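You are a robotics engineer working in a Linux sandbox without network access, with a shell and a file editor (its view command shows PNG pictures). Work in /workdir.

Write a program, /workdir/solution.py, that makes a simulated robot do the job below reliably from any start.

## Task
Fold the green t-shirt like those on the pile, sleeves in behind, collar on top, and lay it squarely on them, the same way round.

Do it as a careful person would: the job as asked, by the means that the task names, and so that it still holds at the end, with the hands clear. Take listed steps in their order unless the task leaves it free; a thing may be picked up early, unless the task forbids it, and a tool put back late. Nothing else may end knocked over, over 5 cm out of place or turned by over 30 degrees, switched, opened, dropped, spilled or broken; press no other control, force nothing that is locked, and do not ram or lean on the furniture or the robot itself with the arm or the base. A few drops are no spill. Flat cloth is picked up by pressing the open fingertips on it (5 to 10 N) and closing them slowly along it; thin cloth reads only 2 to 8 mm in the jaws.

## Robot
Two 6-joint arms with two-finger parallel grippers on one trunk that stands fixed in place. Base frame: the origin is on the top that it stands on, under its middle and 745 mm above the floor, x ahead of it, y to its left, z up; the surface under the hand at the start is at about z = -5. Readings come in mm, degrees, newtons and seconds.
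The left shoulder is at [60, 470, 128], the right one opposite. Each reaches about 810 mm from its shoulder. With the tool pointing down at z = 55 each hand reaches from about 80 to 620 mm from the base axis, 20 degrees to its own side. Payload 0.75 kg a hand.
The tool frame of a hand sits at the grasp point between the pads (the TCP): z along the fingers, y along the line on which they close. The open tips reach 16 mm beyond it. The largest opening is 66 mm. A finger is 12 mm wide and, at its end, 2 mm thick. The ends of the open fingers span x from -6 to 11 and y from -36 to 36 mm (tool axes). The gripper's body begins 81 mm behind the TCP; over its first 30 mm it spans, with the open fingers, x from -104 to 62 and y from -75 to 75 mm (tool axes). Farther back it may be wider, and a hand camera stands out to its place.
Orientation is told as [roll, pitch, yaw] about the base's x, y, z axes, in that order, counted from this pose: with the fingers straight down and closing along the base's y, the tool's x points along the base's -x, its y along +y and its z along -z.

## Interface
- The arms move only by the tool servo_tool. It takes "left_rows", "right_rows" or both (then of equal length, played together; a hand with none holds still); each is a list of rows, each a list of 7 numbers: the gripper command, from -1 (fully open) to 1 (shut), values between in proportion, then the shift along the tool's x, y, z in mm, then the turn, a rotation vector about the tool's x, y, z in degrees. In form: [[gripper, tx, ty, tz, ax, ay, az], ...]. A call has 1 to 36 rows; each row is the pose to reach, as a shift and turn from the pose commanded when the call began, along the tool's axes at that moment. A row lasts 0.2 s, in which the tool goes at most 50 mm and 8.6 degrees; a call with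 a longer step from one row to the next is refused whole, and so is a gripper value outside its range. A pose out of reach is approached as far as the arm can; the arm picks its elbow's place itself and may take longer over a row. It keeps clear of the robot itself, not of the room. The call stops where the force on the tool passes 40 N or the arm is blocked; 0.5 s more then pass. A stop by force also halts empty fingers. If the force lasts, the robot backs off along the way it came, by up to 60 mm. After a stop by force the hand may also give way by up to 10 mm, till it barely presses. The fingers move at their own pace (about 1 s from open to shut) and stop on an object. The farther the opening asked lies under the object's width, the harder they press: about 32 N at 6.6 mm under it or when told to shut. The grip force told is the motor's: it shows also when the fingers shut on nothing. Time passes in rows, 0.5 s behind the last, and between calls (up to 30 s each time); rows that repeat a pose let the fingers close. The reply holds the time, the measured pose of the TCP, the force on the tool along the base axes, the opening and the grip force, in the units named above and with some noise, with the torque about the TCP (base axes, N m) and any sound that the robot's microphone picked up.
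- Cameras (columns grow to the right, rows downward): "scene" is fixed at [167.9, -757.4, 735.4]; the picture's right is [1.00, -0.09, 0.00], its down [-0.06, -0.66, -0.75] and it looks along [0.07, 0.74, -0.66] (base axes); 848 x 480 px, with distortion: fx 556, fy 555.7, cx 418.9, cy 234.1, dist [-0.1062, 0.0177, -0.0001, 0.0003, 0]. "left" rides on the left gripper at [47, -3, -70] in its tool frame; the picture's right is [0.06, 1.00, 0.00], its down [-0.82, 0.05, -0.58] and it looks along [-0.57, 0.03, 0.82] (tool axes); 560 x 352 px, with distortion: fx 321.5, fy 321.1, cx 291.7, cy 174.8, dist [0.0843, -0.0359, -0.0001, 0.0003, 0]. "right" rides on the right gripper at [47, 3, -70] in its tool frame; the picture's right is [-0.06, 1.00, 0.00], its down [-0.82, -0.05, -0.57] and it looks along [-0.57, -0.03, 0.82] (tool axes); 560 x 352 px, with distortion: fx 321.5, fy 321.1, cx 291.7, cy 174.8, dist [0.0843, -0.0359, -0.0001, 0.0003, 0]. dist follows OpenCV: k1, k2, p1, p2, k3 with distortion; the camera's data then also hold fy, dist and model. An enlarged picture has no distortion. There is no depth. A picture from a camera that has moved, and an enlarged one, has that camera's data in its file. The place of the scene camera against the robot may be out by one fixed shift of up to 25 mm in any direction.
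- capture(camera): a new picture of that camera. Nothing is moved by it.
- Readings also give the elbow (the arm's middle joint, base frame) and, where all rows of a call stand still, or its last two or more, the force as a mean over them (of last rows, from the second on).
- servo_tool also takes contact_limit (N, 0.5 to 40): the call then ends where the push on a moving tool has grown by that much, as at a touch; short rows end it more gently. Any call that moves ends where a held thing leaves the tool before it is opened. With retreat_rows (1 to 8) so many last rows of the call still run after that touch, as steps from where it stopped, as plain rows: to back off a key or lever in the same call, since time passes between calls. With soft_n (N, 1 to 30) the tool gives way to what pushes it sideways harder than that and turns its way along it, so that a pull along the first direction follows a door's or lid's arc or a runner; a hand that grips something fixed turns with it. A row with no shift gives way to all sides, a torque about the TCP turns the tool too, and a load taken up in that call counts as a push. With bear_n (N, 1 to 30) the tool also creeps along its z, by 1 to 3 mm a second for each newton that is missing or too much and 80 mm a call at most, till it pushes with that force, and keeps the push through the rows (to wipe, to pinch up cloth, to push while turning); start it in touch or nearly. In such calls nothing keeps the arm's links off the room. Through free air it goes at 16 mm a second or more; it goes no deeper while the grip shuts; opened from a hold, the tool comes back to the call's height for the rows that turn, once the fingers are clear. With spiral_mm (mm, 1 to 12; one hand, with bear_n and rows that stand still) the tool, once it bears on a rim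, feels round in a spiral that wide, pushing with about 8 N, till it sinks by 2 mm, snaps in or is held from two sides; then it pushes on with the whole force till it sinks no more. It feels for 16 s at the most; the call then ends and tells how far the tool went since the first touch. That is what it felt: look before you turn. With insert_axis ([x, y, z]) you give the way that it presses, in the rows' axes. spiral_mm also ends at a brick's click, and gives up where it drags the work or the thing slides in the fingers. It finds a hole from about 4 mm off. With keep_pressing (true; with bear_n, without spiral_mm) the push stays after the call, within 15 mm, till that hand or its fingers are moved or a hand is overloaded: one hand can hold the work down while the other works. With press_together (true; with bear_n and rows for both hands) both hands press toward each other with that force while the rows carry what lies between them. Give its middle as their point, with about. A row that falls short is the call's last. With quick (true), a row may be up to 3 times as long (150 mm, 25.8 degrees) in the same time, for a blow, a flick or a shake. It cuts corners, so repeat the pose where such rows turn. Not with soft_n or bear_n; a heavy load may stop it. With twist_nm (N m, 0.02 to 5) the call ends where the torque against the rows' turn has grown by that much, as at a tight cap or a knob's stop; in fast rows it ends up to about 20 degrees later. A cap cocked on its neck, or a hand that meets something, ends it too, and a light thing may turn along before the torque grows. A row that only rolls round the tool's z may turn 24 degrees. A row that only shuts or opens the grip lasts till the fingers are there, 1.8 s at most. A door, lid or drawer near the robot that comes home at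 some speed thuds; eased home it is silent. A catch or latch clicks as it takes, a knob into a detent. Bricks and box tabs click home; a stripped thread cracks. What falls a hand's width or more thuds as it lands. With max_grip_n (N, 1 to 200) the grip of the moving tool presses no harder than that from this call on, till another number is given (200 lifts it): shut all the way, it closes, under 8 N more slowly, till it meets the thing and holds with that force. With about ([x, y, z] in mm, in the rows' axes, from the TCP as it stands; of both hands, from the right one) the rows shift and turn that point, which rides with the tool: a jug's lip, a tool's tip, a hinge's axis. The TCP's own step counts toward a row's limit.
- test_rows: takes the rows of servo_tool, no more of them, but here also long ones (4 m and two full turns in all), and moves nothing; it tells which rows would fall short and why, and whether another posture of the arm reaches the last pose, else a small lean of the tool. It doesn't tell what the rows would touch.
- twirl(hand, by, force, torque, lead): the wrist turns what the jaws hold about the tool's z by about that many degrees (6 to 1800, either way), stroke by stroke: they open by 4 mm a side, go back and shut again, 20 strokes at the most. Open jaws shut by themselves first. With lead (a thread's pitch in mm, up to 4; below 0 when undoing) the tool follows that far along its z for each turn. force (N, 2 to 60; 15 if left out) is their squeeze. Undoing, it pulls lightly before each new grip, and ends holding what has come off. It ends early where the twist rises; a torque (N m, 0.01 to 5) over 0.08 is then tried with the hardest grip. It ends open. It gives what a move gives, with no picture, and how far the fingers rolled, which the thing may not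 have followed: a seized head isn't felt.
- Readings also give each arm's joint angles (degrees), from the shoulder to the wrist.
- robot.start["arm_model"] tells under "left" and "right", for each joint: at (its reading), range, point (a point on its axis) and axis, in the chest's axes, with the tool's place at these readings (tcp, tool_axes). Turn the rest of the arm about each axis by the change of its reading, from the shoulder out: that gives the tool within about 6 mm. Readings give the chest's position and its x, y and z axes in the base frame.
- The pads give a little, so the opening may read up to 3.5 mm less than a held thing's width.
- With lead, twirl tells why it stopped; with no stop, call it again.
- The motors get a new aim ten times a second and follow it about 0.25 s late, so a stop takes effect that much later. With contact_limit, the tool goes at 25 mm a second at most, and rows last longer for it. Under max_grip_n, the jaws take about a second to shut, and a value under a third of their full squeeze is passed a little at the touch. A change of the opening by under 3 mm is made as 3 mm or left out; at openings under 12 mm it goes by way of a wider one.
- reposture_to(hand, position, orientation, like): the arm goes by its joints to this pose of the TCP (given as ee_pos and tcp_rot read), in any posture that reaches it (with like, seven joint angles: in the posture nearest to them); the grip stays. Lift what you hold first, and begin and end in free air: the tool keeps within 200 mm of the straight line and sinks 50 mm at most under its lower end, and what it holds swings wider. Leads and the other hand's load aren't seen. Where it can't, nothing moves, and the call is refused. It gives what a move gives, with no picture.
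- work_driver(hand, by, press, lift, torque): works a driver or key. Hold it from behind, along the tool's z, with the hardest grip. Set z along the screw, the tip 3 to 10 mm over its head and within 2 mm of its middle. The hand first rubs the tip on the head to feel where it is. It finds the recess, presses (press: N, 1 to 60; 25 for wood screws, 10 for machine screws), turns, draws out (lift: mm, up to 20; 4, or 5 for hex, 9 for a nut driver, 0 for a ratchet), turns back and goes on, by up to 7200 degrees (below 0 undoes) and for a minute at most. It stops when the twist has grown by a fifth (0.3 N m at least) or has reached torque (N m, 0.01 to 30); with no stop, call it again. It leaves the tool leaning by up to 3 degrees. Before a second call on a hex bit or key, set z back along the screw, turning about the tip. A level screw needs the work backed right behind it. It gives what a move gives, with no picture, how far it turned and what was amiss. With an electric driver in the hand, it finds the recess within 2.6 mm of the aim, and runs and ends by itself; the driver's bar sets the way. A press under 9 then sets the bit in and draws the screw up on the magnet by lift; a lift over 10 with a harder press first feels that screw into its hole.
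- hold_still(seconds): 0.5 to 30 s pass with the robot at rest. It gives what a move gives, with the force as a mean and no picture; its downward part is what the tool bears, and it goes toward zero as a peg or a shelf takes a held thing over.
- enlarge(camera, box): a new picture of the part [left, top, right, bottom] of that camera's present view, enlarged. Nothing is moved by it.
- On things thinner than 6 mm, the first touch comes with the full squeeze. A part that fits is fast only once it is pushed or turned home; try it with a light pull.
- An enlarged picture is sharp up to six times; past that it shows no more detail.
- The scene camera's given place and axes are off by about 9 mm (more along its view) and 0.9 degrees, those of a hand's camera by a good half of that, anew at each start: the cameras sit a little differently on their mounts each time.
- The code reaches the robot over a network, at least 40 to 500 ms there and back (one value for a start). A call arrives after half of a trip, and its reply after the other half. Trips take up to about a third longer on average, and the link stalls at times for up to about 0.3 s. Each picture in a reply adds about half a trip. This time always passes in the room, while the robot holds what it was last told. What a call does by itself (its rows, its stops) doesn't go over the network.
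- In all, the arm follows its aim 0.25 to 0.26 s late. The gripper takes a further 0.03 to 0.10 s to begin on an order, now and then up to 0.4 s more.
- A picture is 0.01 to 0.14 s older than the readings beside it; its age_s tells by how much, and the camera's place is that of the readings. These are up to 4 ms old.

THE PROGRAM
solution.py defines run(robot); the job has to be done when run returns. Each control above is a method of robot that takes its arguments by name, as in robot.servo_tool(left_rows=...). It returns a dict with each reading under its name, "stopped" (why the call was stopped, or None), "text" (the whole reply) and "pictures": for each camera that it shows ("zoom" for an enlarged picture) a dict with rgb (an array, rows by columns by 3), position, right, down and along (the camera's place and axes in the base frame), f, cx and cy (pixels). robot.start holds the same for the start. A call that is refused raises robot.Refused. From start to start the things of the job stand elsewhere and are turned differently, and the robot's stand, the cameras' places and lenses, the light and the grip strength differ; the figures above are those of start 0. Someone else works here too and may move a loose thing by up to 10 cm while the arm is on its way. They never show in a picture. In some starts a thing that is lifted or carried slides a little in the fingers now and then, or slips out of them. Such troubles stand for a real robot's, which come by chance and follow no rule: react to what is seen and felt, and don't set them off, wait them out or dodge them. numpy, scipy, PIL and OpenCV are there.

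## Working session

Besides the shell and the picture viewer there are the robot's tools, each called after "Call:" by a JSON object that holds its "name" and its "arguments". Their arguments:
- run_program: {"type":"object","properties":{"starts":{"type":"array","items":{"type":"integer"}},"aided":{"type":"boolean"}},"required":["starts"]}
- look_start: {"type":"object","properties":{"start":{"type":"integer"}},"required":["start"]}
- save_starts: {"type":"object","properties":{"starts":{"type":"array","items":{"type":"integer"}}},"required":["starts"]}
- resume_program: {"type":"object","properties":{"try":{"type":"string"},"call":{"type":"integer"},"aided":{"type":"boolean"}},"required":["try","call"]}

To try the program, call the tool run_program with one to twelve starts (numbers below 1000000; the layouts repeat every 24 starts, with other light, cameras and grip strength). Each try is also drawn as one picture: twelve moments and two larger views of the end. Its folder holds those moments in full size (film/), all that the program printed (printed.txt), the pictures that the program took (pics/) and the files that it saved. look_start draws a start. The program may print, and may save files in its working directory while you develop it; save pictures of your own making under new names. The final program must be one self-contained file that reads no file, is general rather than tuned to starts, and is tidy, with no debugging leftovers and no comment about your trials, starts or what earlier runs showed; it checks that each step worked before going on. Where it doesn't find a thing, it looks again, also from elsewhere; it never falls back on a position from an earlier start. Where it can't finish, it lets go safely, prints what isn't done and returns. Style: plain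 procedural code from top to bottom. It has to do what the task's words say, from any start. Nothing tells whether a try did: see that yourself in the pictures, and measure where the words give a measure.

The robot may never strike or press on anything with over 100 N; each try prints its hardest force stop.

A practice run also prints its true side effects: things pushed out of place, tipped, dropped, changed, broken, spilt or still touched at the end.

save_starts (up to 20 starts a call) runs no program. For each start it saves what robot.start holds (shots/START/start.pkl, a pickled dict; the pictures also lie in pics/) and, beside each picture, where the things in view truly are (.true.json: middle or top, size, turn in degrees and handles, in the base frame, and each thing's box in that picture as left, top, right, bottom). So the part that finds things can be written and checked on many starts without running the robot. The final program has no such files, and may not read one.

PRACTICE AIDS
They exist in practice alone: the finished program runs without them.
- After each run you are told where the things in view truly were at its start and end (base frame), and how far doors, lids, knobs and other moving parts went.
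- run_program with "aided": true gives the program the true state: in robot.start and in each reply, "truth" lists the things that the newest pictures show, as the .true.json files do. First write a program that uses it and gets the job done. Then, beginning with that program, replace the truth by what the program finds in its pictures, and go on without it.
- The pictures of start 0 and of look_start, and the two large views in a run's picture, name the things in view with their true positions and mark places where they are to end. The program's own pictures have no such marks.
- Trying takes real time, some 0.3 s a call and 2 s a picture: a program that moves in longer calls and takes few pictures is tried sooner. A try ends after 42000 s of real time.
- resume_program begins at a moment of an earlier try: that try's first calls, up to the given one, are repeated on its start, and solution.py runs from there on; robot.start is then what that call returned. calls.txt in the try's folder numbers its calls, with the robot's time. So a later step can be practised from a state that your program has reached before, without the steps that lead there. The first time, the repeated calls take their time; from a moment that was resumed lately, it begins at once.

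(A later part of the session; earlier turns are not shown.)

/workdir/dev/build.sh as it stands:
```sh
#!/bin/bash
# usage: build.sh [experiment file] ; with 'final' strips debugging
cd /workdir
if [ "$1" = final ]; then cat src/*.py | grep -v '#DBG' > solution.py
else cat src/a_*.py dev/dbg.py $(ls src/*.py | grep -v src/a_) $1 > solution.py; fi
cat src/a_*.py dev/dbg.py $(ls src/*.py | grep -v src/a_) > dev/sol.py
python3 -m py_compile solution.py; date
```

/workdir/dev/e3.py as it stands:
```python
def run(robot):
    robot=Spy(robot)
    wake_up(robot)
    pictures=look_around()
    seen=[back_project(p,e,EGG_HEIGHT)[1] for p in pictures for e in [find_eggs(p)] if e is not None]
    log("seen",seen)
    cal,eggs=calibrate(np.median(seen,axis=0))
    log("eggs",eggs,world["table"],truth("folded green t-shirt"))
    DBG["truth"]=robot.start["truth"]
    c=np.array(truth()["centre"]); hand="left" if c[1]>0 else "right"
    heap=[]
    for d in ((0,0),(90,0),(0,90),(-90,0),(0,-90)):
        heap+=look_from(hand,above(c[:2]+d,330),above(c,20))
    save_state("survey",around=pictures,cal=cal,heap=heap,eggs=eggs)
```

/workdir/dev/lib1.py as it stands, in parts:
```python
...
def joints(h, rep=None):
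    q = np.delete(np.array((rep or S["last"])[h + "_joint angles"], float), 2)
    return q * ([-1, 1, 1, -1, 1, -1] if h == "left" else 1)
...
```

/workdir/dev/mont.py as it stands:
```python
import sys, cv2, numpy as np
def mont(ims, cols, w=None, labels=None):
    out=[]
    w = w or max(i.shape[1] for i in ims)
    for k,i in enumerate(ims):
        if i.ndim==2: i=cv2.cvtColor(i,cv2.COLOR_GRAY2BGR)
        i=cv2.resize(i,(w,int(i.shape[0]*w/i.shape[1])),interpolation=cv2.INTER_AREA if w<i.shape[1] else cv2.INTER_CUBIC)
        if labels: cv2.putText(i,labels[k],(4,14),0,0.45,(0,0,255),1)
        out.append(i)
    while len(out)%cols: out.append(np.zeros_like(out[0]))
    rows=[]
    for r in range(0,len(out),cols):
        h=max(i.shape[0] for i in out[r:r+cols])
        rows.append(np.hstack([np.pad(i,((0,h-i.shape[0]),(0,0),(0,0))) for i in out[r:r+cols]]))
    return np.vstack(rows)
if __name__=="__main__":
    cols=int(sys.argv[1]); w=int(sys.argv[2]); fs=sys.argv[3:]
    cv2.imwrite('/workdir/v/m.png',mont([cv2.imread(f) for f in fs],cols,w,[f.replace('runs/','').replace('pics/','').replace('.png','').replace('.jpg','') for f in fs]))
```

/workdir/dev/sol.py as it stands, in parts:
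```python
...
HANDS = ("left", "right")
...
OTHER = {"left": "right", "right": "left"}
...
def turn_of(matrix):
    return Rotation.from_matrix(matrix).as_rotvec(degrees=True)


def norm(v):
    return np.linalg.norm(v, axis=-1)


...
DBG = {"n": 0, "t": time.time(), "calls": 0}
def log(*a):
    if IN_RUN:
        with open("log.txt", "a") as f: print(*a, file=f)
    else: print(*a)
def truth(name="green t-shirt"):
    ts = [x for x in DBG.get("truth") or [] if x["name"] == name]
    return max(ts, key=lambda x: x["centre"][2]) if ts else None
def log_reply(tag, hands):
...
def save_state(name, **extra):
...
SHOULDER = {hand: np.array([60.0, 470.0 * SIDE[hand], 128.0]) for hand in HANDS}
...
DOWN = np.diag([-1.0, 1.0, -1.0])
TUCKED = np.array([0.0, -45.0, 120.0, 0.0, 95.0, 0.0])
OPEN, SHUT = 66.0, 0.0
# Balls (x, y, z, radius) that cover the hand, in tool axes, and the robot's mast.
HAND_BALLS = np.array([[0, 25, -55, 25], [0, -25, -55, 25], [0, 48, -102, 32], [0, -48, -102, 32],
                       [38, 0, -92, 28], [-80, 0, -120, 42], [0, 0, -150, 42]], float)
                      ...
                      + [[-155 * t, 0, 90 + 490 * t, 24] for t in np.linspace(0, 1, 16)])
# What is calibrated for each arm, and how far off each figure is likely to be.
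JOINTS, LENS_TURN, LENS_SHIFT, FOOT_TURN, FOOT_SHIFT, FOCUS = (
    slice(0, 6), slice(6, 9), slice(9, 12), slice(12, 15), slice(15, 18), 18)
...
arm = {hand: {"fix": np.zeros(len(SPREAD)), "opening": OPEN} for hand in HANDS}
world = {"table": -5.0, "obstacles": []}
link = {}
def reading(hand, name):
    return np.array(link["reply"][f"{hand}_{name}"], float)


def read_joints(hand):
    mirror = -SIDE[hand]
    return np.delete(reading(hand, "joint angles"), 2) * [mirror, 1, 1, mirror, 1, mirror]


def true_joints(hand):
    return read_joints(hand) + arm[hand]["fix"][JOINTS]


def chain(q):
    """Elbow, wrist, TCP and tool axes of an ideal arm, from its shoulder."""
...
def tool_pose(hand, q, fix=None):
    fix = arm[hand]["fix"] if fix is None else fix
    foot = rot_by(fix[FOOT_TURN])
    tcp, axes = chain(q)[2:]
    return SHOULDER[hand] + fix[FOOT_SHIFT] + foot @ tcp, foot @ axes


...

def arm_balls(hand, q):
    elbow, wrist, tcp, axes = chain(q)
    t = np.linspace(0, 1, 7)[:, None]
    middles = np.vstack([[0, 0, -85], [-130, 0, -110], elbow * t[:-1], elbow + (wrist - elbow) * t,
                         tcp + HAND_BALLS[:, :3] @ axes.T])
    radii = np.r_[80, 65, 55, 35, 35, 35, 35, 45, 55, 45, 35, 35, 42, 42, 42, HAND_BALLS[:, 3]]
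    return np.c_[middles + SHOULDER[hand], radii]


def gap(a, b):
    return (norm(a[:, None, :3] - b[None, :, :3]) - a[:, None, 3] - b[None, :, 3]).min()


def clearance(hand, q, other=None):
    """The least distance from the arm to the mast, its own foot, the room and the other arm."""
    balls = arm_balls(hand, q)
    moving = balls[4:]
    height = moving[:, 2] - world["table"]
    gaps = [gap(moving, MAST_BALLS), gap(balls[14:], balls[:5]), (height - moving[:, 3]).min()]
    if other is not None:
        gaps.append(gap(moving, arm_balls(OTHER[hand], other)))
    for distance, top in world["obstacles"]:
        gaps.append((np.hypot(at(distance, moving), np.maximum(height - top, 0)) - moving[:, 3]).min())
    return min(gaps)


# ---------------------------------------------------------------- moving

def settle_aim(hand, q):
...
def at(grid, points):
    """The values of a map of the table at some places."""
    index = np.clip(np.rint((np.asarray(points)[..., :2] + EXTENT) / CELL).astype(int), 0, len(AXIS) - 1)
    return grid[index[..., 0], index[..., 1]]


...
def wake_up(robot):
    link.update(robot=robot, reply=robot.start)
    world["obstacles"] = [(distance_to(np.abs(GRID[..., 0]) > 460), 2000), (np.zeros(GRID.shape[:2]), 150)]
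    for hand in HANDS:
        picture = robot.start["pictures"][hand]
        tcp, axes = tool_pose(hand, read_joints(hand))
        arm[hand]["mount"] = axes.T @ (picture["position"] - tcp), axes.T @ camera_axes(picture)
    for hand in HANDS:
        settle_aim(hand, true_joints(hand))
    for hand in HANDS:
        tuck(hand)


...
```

```bash
cd /workdir; python3 - <<'EOF'
import re
def sub(f,a,b):
    s=open(f).read(); assert a in s,(f,a); open(f,'w').write(s.replace(a,b))
f='src/b_arm.py'
s=open(f).read()
i=s.index('HAND_BALLS ='); j=s.index('# What is calibrated')
s=s[:i]+'''HAND_BALLS = np.array([[0, 0, -150, 34], [-88, 0, -122, 36], [41, 0, -95, 24], [0, 52, -92, 32], [0, -52, -92, 32],
                       [0, 36, -50, 29], [0, -36, -50, 29], [2, 33, 0, 12], [2, -33, 0, 12]], float)
MAST_BALLS = np.array([[0, 0, 32, 54], [-170, 0, 630, 35], [-110, 0, 675, 75]]
                      + [[4 - 164 * t, 0, 90 + 490 * t, 23] for t in np.linspace(0, 1, 24)])
'''+s[j:]
i=s.index('def arm_balls')
s=s[:i]+'''def arm_balls(hand, q):
    """Balls that cover an arm: two for its foot, six for the upper arm, seven for the forearm, then the hand."""
    elbow, wrist, tcp, axes = chain(q)
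    t = np.linspace(0, 1, 7)[:, None]
    middles = np.vstack([[0, 0, -100], [-148, 0, -85], elbow * t[:-1], elbow + (wrist - elbow) * t,
                         tcp + HAND_BALLS[:, :3] @ axes.T])
    radii = np.r_[117, 76, 55, 35, 35, 35, 35, 45, 55, 45, 32, 32, 38, 38, 36, HAND_BALLS[:, 3]]
    return np.c_[middles + SHOULDER[hand], radii]


def gap(a, b):
    return (norm(a[:, None, :3] - b[None, :, :3]) - a[:, None, 3] - b[None, :, 3]).min()


def clearance(hand, q, other=None):
    """The least distance from the arm to the mast, its own foot, the room and the other arm."""
    balls = arm_balls(hand, q)
    moving = balls[4:]
    height = moving[:, 2] - world["table"]
    gaps = [gap(moving, MAST_BALLS), gap(balls[14:], balls[:6]), (height - moving[:, 3])[:-4].min()]
    if other is not None:
        gaps.append(gap(moving, arm_balls(OTHER[hand], other)))
    for distance, top in world["obstacles"]:
        gaps.append((np.hypot(at(distance, moving), np.maximum(height - top, 0)) - moving[:, 3]).min())
    return min(gaps)


'''
open(f,'w').write(s)
EOF
dev/build.sh dev/e3.py; python3 - <<'EOF'
import sys; sys.path.insert(0,'/workdir/dev')
from sol import *
for h,q in (('left',[-83.41,-0.42,94.04,-48.48,68.84,-29.43]),('left',[-82.5,3.0,91.4,-48.6,67.7,-39.1]),('right',[98.2,2.2,72.6,13.3,71.1,138.6])):
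    b=arm_balls(h,np.array(q)); d=(norm(b[:,None,:3]-MAST_BALLS[:,:3])-b[:,None,3]-MAST_BALLS[:,3]); print(d.min(1)[8:])
    p,R=tool_pose(h,np.array(q)); print(((MAST_BALLS[:,:3]-p)@R)[10:22:2])
EOF
grep -B1 '>>' runs/007_start3/log.txt | head -4| cut -c1-300; grep -A1 -B1 "^5[0-4] " runs/007_start3/joints.txt
```

```text
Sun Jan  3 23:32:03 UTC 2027
[367.1 333.4 304.3 264.5 222.  189.8 166.1 122.8 119.7  86.4  95.3  51.9  53.9  22.3  29.2  -5.1]
[[ -24.6    5.8   51.7]
 [  -6.4  -31.1   33.9]
 [  11.8  -68.1   16. ]
 [  30.  -105.1   -1.9]
 [  48.3 -142.   -19.8]
 [  66.5 -179.   -37.7]]
[351.5 318.7 290.9 252.6 211.9 182.5 162.6 119.  127.6  72.6  87.3  56.8  45.7  24.8  16.9   0. ]
[[  -1.6    7.6   45.1]
 [  22.9  -25.5   27.1]
 [  47.3  -58.6    9.1]
 [  71.8  -91.6   -9. ]
 [  96.3 -124.7  -27. ]
 [ 120.8 -157.8  -45. ]]
[348.6 313.2 281.7 238.3 190.2 150.8 117.7  82.6 118.2  25.7  62.2  47.2  30.1  15.5  19.9  -1.8]
[[-56.9 -11.2  87.6]
 [-23.5 -12.5  57.5]
 [  9.9 -13.8  27.5]
 [ 43.3 -15.2  -2.5]
 [ 76.6 -16.5 -32.6]
 [110.  -17.8 -62.6]]
  #50 go_to t=67.9 r [115.2 119.9 373.8] err [-163.1 -134.1  -14.6] F [0.7, -6.8, -5.8] w 65.9 g 0.1 real 2
   >> ["right hand out of reach, approached as far as the arm can: row 7 (row 7: the arm would meet the robot's body; short by 51.0 mm and 6.0 degrees)"]
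--
  #52 go_to t=69.7 r [203.7 126.2 217.2] err [-252.4 -137.9  137.1] F [-1.2, -0.4, 4.3] w 65.9 g 0.1 real 1
49 tuck left -83.15 -45.0 120.0 0.0 95.0 -152.88 -83.2 -44.8 120.1 -0.1 94.8 -152.8
50 go_to right 79.21 20.08 49.48 18.84 60.62 145.8 98.0 0.6 72.3 13.3 70.9 143.2
51 go_to right 98.0 0.6 72.3 13.3 70.9 143.2 98.1 0.9 72.3 13.4 71.1 143.2
52 go_to right 77.66 22.42 72.93 -5.99 38.32 -122.02 98.1 1.1 72.5 13.2 70.6 139.6
53 go_to right 98.1 1.1 72.5 13.2 70.6 139.6 98.1 1.5 72.6 13.3 70.8 139.6
54 go_to right 90.45 14.88 62.03 15.52 71.35 81.88 98.2 1.6 72.6 13.3 70.8 138.9
55 go_to right 98.2 1.6 72.6 13.3 70.8 138.9 98.2 2.0 72.6 13.2 71.0 138.9
```

```bash
cd /workdir; cat > src/c_move.py <<'EOF'
# ---------------------------------------------------------------- moving

def settle_aim(hand):
    """Give the arm an absolute aim where it stands, from which later rows count."""
    q = true_joints(hand)
    tcp, axes = chain(read_joints(hand))[2:]
    try:
        link["reply"] = link["robot"].reposture_to(
            hand=hand, position=(tcp + SHOULDER[hand]).tolist(), like=reading(hand, "joint angles").tolist(),
            orientation=Rotation.from_matrix(axes @ DOWN).as_euler("xyz", degrees=True).tolist())
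    except link["robot"].Refused:
        log("sync refused")  #DBG
        return
    arm[hand].update(aim=(tcp, axes), q=q, unsure=False)
    log_reply("sync", [hand])  #DBG


def rows_for(hand, path):
    origin, frame = arm[hand]["aim"]
    rows = []
    for q, opening in path:
        tcp, axes = chain(q - arm[hand]["fix"][JOINTS])[2:]
        rows.append(np.r_[1 - 2 * opening / OPEN, frame.T @ (tcp - origin), turn_of(frame.T @ axes)].tolist())
    return rows


def drive(paths, **options):
    """Play rows of (joint angles, opening) for one or both hands. True if all of them were reached."""
    count = max(len(path) for path in paths.values())
    paths = {hand: path + [path[-1]] * (count - len(path)) for hand, path in paths.items()}
    for first in range(0, count, 36):
        parts = {hand: path[first:first + 36] for hand, path in paths.items()}
        rows = {f"{hand}_rows": rows_for(hand, part) for hand, part in parts.items()}
        reply = link["reply"] = link["robot"].servo_tool(**rows, **options)
        reached = not reply["stopped"] and "out of reach" not in reply["text"]
        for hand, part in parts.items():
            q = part[-1][0] if reached else true_joints(hand)
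            arm[hand].update(aim=chain(q - arm[hand]["fix"][JOINTS])[2:], q=q, opening=part[-1][1],
                             unsure=arm[hand]["unsure"] or not reached)
        log_reply("drive", list(paths))  #DBG
        if not reached:
            return False
    return True


def in_reach(paths):
    """Ask the robot whether it could follow rows, without moving."""
    count = max(len(path) for path in paths.values())
    picks = np.unique(np.linspace(0, count - 1, 36).round().astype(int))
    rows = {f"{hand}_rows": rows_for(hand, [path[min(i, len(path) - 1)] for i in picks]) for hand, path in paths.items()}
    try:
        text = link["robot"].test_rows(**rows)["text"]
    except link["robot"].Refused:
        return False
    if "fall short" in text: log("   test:", text[text.find("("):])  #DBG
    return "fall short" not in text


def joint_steps(begin, end, pace=1.0):
    """Postures from one to another, so close together that each makes a row."""
    for count in itertools.count(max(1, int(np.abs(end - begin).max() / (10 * pace)))):
        steps = np.linspace(begin, end, count + 1)
        poses = [chain(q)[2:] for q in steps]
        if all(norm(a[0] - b[0]) < 42 * pace and norm(turn_of(a[1].T @ b[1])) < 7.5 * pace
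               for a, b in zip(poses, poses[1:])):
            return list(steps[1:])


def routes(hand, goal):
    """Ways, as lists of postures, by which the empty hand gets to a goal without touching anything."""
    begin, other = arm[hand]["q"], arm[OTHER[hand]]["q"]
    margin = min(20, clearance(hand, begin, other) - 2, max(clearance(hand, goal, other), 6) - 2)
    lowest = min(world["table"] + 120, *(tool_pose(hand, q)[0][2] - 5 for q in (begin, goal)))

    def drawn_in(q, share):
        return np.r_[q[0], (q + (TUCKED - q) * share)[1:5], q[5]]

    for leave, arrive in ((0, 0), (.3, 0), (0, .3), (.3, .3), (.6, 0), (0, .6), (.6, .6), (1, .3), (.3, 1), (1, 1)):
        stops = [begin, drawn_in(begin, leave), drawn_in(goal, arrive), goal]
        legs = [(a, b) for a, b in zip(stops, stops[1:]) if norm(a - b) > 0]
        if all(clearance(hand, q, other) > margin and tool_pose(hand, q)[0][2] > lowest
               for a, b in legs for q in np.linspace(a, b, 2 + int(np.abs(b - a).max() / 3))):
            yield [q for a, b in legs for q in joint_steps(a, b, pace=2.0) + [b]] + [goal]


def go_to(hand, goal, opening=OPEN, make_room=True):
    """Move an empty hand through free air. True if it got there."""
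    if arm[hand]["unsure"]:
        settle_aim(hand)
    for way in routes(hand, goal):
        path = {hand: [(q, opening) for q in way]}
        if in_reach(path):
            return drive(path, quick=True)
    other = OTHER[hand]
    return make_room and arm[other]["opening"] > SHUT and tuck(other) and go_to(hand, goal, opening, False)


def tuck(hand):
    """Draw an arm in over its own foot, out of the other's way and view."""
    q = arm[hand]["q"]
    goal = np.r_[np.clip(q[0], -110, 110), TUCKED[1:5], q[5]]
    return norm(goal - q) < 5 or go_to(hand, goal, make_room=False)


EOF
python3 - <<'EOF'
def sub(f,a,b):
    s=open(f).read(); assert a in s,(f,a); open(f,'w').write(s.replace(a,b))
sub('src/e_survey.py','''    for hand in HANDS:
        settle_aim(hand, true_joints(hand))
''','''        arm[hand].update(aim=chain(read_joints(hand))[2:], q=read_joints(hand), unsure=True)
''')
EOF
cat > dev/sub.py <<'EOF'
def sub(f,a,b):
    f='/workdir/'+f; s=open(f).read(); assert s.count(a)==1,(f,a,s.count(a)); open(f,'w').write(s.replace(a,b))
def setfn(f,name,text):
    import re
    f='/workdir/'+f; s=open(f).read(); m=re.search(r'^def '+name+r'\(.*?(?=^\S|\Z)',s,re.S|re.M); assert m,(f,name)
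    open(f,'w').write(s[:m.start()]+(text.strip('\n')+'\n\n\n' if text.strip() else '')+s[m.end():])
EOF
dev/build.sh dev/e3.py
```

```text
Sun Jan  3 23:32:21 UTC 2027
```

Call:
{"name": "run_program", "arguments": {"starts": [3,12,15,18,23,20,19,16,6,9,5,13], "aided": true}}

```text
start 3: the program crashed; ended at 45 s after 131 calls; force stops 0; side effects: none; picture: runs/009_start3/film.png
truly, at the start (base frame, mm): green t-shirt middle [84.0, -240.0, 19.0], its own corners (two of the hem, then the upper outer ends) [[126.0, -204.0, 1.0], [81.0, -247.0, -1.0], [36.0, -189.0, -1.0], [157.0, -339.0, -1.0]], the middle of its top edge [49.0, -286.0, 0.0], 22% lying open
truly, at the end (base frame, mm): green t-shirt middle [84.0, -240.0, 19.0], its own corners (two of the hem, then the upper outer ends) [[126.0, -204.0, 1.0], [81.0, -247.0, -1.0], [36.0, -189.0, -1.0], [157.0, -339.0, -1.0]], the middle of its top edge [49.0, -286.0, 0.0], 22% lying open; folded green t-shirt middle [42.0, 224.0, 29.0], turned 112.0 degrees; folded green t-shirt middle [39.0, 227.0, 8.0], turned 110.0 degrees
  return _methods._mean(a, axis=axis, dtype=dtype,
  ret = ret.dtype.type(ret / rcount)
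Traceback (most recent call last):
  File "solution.py", line 517, in run
    cal,eggs=calibrate(np.median(seen,axis=0))
             ~~~~~~~~~^^^^^^^^^^^^^^^^^^^^^^^^
  File "solution.py", line 487, in calibrate
    return pictures, fit_arms(views)
                     ~~~~~~~~^^^^^^^
  File "solution.py", line 500, in fit_arms
    fit = least_squares(misfit, np.r_[np.zeros(2 * size), eggs.ravel()], max_nfev=60)
ValueError: Initial guess is outside of provided bounds

start 12: the program crashed; ended at 51 s after 131 calls; force stops 0; side effects: none; picture: runs/009_start12/film.png
truly, at the start (base frame, mm): green t-shirt middle [68.0, -156.0, 16.0], its own corners (two of the hem, then the upper outer ends) [[118.0, -133.0, -3.0], [63.0, -161.0, -4.0], [36.0, -93.0, -5.0], [110.0, -271.0, -4.0]], the middle of its top edge [21.0, -190.0, -4.0], 22% lying open
truly, at the end (base frame, mm): green t-shirt middle [68.0, -156.0, 16.0], its own corners (two of the hem, then the upper outer ends) [[118.0, -133.0, -3.0], [63.0, -161.0, -4.0], [36.0, -93.0, -5.0], [110.0, -271.0, -4.0]], the middle of its top edge [21.0, -190.0, -4.0], 22% lying open; folded green t-shirt middle [-56.0, 216.0, 25.0], turned 129.0 degrees; folded green t-shirt middle [-60.0, 227.0, 4.0], turned 126.0 degrees
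  return _methods._mean(a, axis=axis, dtype=dtype,
  ret = ret.dtype.type(ret / rcount)
Traceback (most recent call last):
  File "solution.py", line 517, in run
    cal,eggs=calibrate(np.median(seen,axis=0))
             ~~~~~~~~~^^^^^^^^^^^^^^^^^^^^^^^^
  File "solution.py", line 487, in calibrate
    return pictures, fit_arms(views)
                     ~~~~~~~~^^^^^^^
  File "solution.py", line 500, in fit_arms
    fit = least_squares(misfit, np.r_[np.zeros(2 * size), eggs.ravel()], max_nfev=60)
ValueError: Initial guess is outside of provided bounds

start 15: the program crashed; ended at 36 s after 131 calls; force stops 0; side effects: none; picture: runs/009_start15/film.png
truly, at the start (base frame, mm): green t-shirt middle [90.0, -145.0, 12.0], its own corners (two of the hem, then the upper outer ends) [[130.0, -106.0, -6.0], [88.0, -151.0, -8.0], [39.0, -97.0, -8.0], [169.0, -239.0, -8.0]], the middle of its top edge [58.0, -193.0, -8.0], 22% lying open
truly, at the end (base frame, mm): green t-shirt middle [90.0, -145.0, 12.0], its own corners (two of the hem, then the upper outer ends) [[130.0, -106.0, -6.0], [88.0, -151.0, -8.0], [39.0, -97.0, -8.0], [169.0, -239.0, -8.0]], the middle of its top edge [58.0, -193.0, -8.0], 22% lying open; folded green t-shirt middle [56.0, 200.0, 22.0], turned 111.0 degrees; folded green t-shirt middle [53.0, 203.0, 1.0], turned 108.0 degrees
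  return _methods._mean(a, axis=axis, dtype=dtype,
  ret = ret.dtype.type(ret / rcount)
Traceback (most recent call last):
  File "solution.py", line 517, in run
    cal,eggs=calibrate(np.median(seen,axis=0))
             ~~~~~~~~~^^^^^^^^^^^^^^^^^^^^^^^^
  File "solution.py", line 487, in calibrate
    return pictures, fit_arms(views)
                     ~~~~~~~~^^^^^^^
  File "solution.py", line 500, in fit_arms
    fit = least_squares(misfit, np.r_[np.zeros(2 * size), eggs.ravel()], max_nfev=60)
ValueError: Initial guess is outside of provided bounds

start 18: the program crashed; ended at 31 s after 131 calls; force stops 0; side effects: none; picture: runs/009_start18/film.png
truly, at the start (base frame, mm): green t-shirt middle [139.0, -250.0, 16.0], its own corners (two of the hem, then the upper outer ends) [[183.0, -216.0, -3.0], [136.0, -257.0, -4.0], [93.0, -197.0, -5.0], [208.0, -352.0, -5.0]], the middle of its top edge [103.0, -295.0, -4.0], 22% lying open
truly, at the end (base frame, mm): green t-shirt middle [139.0, -250.0, 16.0], its own corners (two of the hem, then the upper outer ends) [[183.0, -216.0, -3.0], [136.0, -257.0, -4.0], [93.0, -197.0, -5.0], [208.0, -352.0, -5.0]], the middle of its top edge [103.0, -295.0, -4.0], 22% lying open; folded green t-shirt middle [-41.0, 155.0, 25.0], turned 101.0 degrees; folded green t-shirt middle [-42.0, 166.0, 4.0], turned 98.0 degrees; washing basket middle [-358.0, 177.0, 59.0], turned 107.0 degrees
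  return _methods._mean(a, axis=axis, dtype=dtype,
  ret = ret.dtype.type(ret / rcount)
Traceback (most recent call last):
  File "solution.py", line 517, in run
    cal,eggs=calibrate(np.median(seen,axis=0))
             ~~~~~~~~~^^^^^^^^^^^^^^^^^^^^^^^^
  File "solution.py", line 487, in calibrate
    return pictures, fit_arms(views)
                     ~~~~~~~~^^^^^^^
  File "solution.py", line 500, in fit_arms
    fit = least_squares(misfit, np.r_[np.zeros(2 * size), eggs.ravel()], max_nfev=60)
ValueError: Initial guess is outside of provided bounds

start 23: the program ran to its end; ended at 83 s after 195 calls; force stops 0; side effects: none; picture: runs/009_start23/film.png
truly, at the start (base frame, mm): green t-shirt middle [-11.0, 150.0, 12.0], its own corners (two of the hem, then the upper outer ends) [[-66.0, 151.0, -6.0], [-5.0, 153.0, -8.0], [-9.0, 80.0, -8.0], [1.0, 272.0, -8.0]], the middle of its top edge [46.0, 161.0, -7.0], 22% lying open; washing basket middle [326.0, -312.0, 56.0], turned -91.0 degrees; porch cactus middle [466.0, 700.0, 71.0], turned -95.0 degrees
truly, at the end (base frame, mm): green t-shirt middle [-11.0, 150.0, 12.0], its own corners (two of the hem, then the upper outer ends) [[-66.0, 151.0, -6.0], [-5.0, 153.0, -8.0], [-9.0, 80.0, -8.0], [1.0, 272.0, -8.0]], the middle of its top edge [46.0, 161.0, -7.0], 22% lying open; folded green t-shirt middle [-43.0, -234.0, 22.0], turned -65.0 degrees; folded green t-shirt middle [-42.0, -246.0, 1.0], turned -68.0 degrees; washing basket middle [326.0, -312.0, 56.0], turned -91.0 degrees

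start 20: the program ran to its end; ended at 79 s after 227 calls; force stops 0; side effects: none; picture: runs/009_start20/film.png
truly, at the start (base frame, mm): green t-shirt middle [28.0, 181.0, 22.0], its own corners (two of the hem, then the upper outer ends) [[-27.0, 179.0, 3.0], [34.0, 184.0, 1.0], [34.0, 111.0, 1.0], [34.0, 303.0, 1.0]], the middle of its top edge [84.0, 194.0, 2.0], 22% lying open; washing basket middle [340.0, -313.0, 65.0], turned -93.0 degrees
truly, at the end (base frame, mm): green t-shirt middle [28.0, 181.0, 22.0], its own corners (two of the hem, then the upper outer ends) [[-27.0, 179.0, 3.0], [34.0, 184.0, 1.0], [34.0, 111.0, 1.0], [34.0, 303.0, 1.0]], the middle of its top edge [84.0, 194.0, 2.0], 22% lying open; folded green t-shirt middle [-15.0, -210.0, 31.0], turned -76.0 degrees; folded green t-shirt middle [-14.0, -217.0, 10.0], turned -79.0 degrees; washing basket middle [340.0, -313.0, 65.0], turned -93.0 degrees

start 19: the program ran to its end; ended at 144 s after 218 calls; force stops 0; side effects: none; picture: runs/009_start19/film.png
truly, at the start (base frame, mm): green t-shirt middle [126.0, 107.0, 12.0], its own corners (two of the hem, then the upper outer ends) [[74.0, 86.0, -7.0], [130.0, 113.0, -8.0], [155.0, 43.0, -9.0], [88.0, 224.0, -8.0]], the middle of its top edge [173.0, 140.0, -8.0], 22% lying open; porch cactus middle [650.0, 497.0, 71.0], turned -101.0 degrees; folded green t-shirt middle [61.0, -235.0, 21.0], turned -70.0 degrees; folded green t-shirt middle [61.0, -246.0, 0.0], turned -73.0 degrees
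truly, at the end (base frame, mm): green t-shirt middle [126.0, 107.0, 12.0], its own corners (two of the hem, then the upper outer ends) [[74.0, 86.0, -7.0], [130.0, 113.0, -8.0], [155.0, 43.0, -9.0], [88.0, 224.0, -8.0]], the middle of its top edge [173.0, 140.0, -8.0], 22% lying open; folded green t-shirt middle [61.0, -235.0, 21.0], turned -70.0 degrees; folded green t-shirt middle [61.0, -246.0, 0.0], turned -73.0 degrees

start 16: the program ran to its end; ended at 98 s after 306 calls; force stops 0; side effects: none; picture: runs/009_start16/film.png
truly, at the start (base frame, mm): green t-shirt middle [49.0, 179.0, 21.0], its own corners (two of the hem, then the upper outer ends) [[-1.0, 155.0, 2.0], [53.0, 185.0, 1.0], [82.0, 117.0, 0.0], [3.0, 293.0, 1.0]], the middle of its top edge [94.0, 215.0, 1.0], 22% lying open; washing basket middle [481.0, -293.0, 64.0], turned -77.0 degrees; porch cactus middle [388.0, 725.0, 80.0], turned -81.0 degrees
truly, at the end (base frame, mm): green t-shirt middle [49.0, 179.0, 21.0], its own corners (two of the hem, then the upper outer ends) [[-1.0, 155.0, 2.0], [53.0, 185.0, 1.0], [82.0, 117.0, 0.0], [3.0, 293.0, 1.0]], the middle of its top edge [94.0, 215.0, 1.0], 22% lying open; folded green t-shirt middle [37.0, -198.0, 31.0], turned -68.0 degrees; folded green t-shirt middle [39.0, -200.0, 9.0], turned -71.0 degrees

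start 6: the program ran to its end; ended at 89 s after 219 calls; force stops 0; side effects: none; picture: runs/009_start6/film.png
truly, at the start (base frame, mm): green t-shirt middle [81.0, 222.0, 21.0], its own corners (two of the hem, then the upper outer ends) [[26.0, 214.0, 3.0], [87.0, 227.0, 1.0], [96.0, 154.0, 1.0], [70.0, 345.0, 1.0]], the middle of its top edge [135.0, 243.0, 1.0], 22% lying open; washing basket middle [403.0, -370.0, 65.0], turned -96.0 degrees; porch cactus middle [646.0, 622.0, 80.0], turned -100.0 degrees
truly, at the end (base frame, mm): green t-shirt middle [81.0, 222.0, 21.0], its own corners (two of the hem, then the upper outer ends) [[26.0, 214.0, 3.0], [87.0, 227.0, 1.0], [96.0, 154.0, 1.0], [70.0, 345.0, 1.0]], the middle of its top edge [135.0, 243.0, 1.0], 22% lying open; folded green t-shirt middle [18.0, -197.0, 31.0], turned -120.0 degrees; folded green t-shirt middle [12.0, -200.0, 10.0], turned -123.0 degrees; washing basket middle [403.0, -370.0, 65.0], turned -96.0 degrees

start 9: the program ran to its end; ended at 94 s after 272 calls; force stops 0; side effects: none; picture: runs/009_start9/film.png
truly, at the start (base frame, mm): green t-shirt middle [99.0, 229.0, 19.0], its own corners (two of the hem, then the upper outer ends) [[44.0, 222.0, 1.0], [104.0, 234.0, -1.0], [112.0, 161.0, -1.0], [90.0, 352.0, -1.0]], the middle of its top edge [153.0, 250.0, -1.0], 22% lying open; washing basket middle [524.0, -251.0, 63.0], turned -80.0 degrees; folded green t-shirt middle [165.0, -208.0, 29.0], turned -88.0 degrees; folded green t-shirt middle [165.0, -220.0, 8.0], turned -91.0 degrees
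truly, at the end (base frame, mm): green t-shirt middle [99.0, 229.0, 19.0], its own corners (two of the hem, then the upper outer ends) [[44.0, 222.0, 1.0], [104.0, 234.0, -1.0], [112.0, 161.0, -1.0], [90.0, 352.0, -1.0]], the middle of its top edge [153.0, 250.0, -1.0], 22% lying open; folded green t-shirt middle [165.0, -208.0, 29.0], turned -88.0 degrees; folded green t-shirt middle [165.0, -220.0, 8.0], turned -91.0 degrees

start 5: the program ran to its end; ended at 88 s after 221 calls; force stops 0; side effects: none; picture: runs/009_start5/film.png
truly, at the start (base frame, mm): green t-shirt middle [125.0, 191.0, 16.0], its own corners (two of the hem, then the upper outer ends) [[73.0, 170.0, -3.0], [129.0, 196.0, -4.0], [154.0, 127.0, -5.0], [86.0, 308.0, -4.0]], the middle of its top edge [172.0, 224.0, -4.0], 22% lying open; washing basket middle [583.0, -278.0, 59.0], turned -78.0 degrees; folded green t-shirt middle [170.0, -216.0, 25.0], turned -99.0 degrees; folded green t-shirt middle [166.0, -224.0, 4.0], turned -102.0 degrees; porch cactus middle [494.0, 739.0, 75.0], turned -82.0 degrees
truly, at the end (base frame, mm): green t-shirt middle [125.0, 191.0, 16.0], its own corners (two of the hem, then the upper outer ends) [[73.0, 170.0, -3.0], [129.0, 196.0, -4.0], [154.0, 127.0, -5.0], [86.0, 308.0, -4.0]], the middle of its top edge [172.0, 224.0, -4.0], 22% lying open; folded green t-shirt middle [170.0, -216.0, 25.0], turned -99.0 degrees; folded green t-shirt middle [166.0, -224.0, 4.0], turned -102.0 degrees

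start 13: the program ran to its end; ended at 119 s after 255 calls; force stops 0; side effects: none; picture: runs/009_start13/film.png
truly, at the start (base frame, mm): green t-shirt middle [173.0, 47.0, 13.0], its own corners (two of the hem, then the upper outer ends) [[121.0, 27.0, -5.0], [177.0, 52.0, -7.0], [201.0, -17.0, -7.0], [137.0, 165.0, -7.0]], the middle of its top edge [221.0, 79.0, -7.0], 22% lying open; washing basket middle [397.0, -477.0, 57.0], turned -98.0 degrees; folded green t-shirt middle [126.0, -259.0, 23.0], turned -108.0 degrees; folded green t-shirt middle [121.0, -272.0, 2.0], turned -111.0 degrees
truly, at the end (base frame, mm): green t-shirt middle [173.0, 47.0, 13.0], its own corners (two of the hem, then the upper outer ends) [[121.0, 27.0, -5.0], [177.0, 52.0, -7.0], [201.0, -17.0, -7.0], [137.0, 165.0, -7.0]], the middle of its top edge [221.0, 79.0, -7.0], 22% lying open; folded green t-shirt middle [126.0, -259.0, 23.0], turned -108.0 degrees; folded green t-shirt middle [121.0, -272.0, 2.0], turned -111.0 degrees; washing basket middle [397.0, -477.0, 57.0], turned -98.0 degrees
```

```bash
cd /workdir && ls && ls runs | tail -30 && wc -l src/* dev/*.py dev/*.sh
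```

```text
__pycache__
dev
pics
runs
shots
solution.py
src
start0
v
006_start0
006_start1
006_start11
006_start14
006_start17
006_start2
006_start21
006_start4
006_start5
006_start7
006_start8
006_start9
007_start23
007_start3
008_start12
008_start15
008_start18
008_start3
009_start12
009_start13
009_start15
009_start16
009_start18
009_start19
009_start20
009_start23
009_start3
009_start5
009_start6
009_start9
   62 src/a_head.py
   98 src/b_arm.py
  104 src/c_move.py
  132 src/d_cam.py
   66 src/e_survey.py
   41 dev/cal1.py
   14 dev/cal2.py
   55 dev/cal3.py
   29 dev/coll.py
   30 dev/coll2.py
   48 dev/dbg.py
   25 dev/e1.py
   44 dev/e2.py
   14 dev/e3.py
   21 dev/e4.py
   60 dev/lib0.py
  119 dev/lib1.py
   18 dev/mont.py
   18 dev/sag.py
  510 dev/sol.py
    6 dev/sub.py
   22 dev/top.py
    7 dev/build.sh
 1543 total
```

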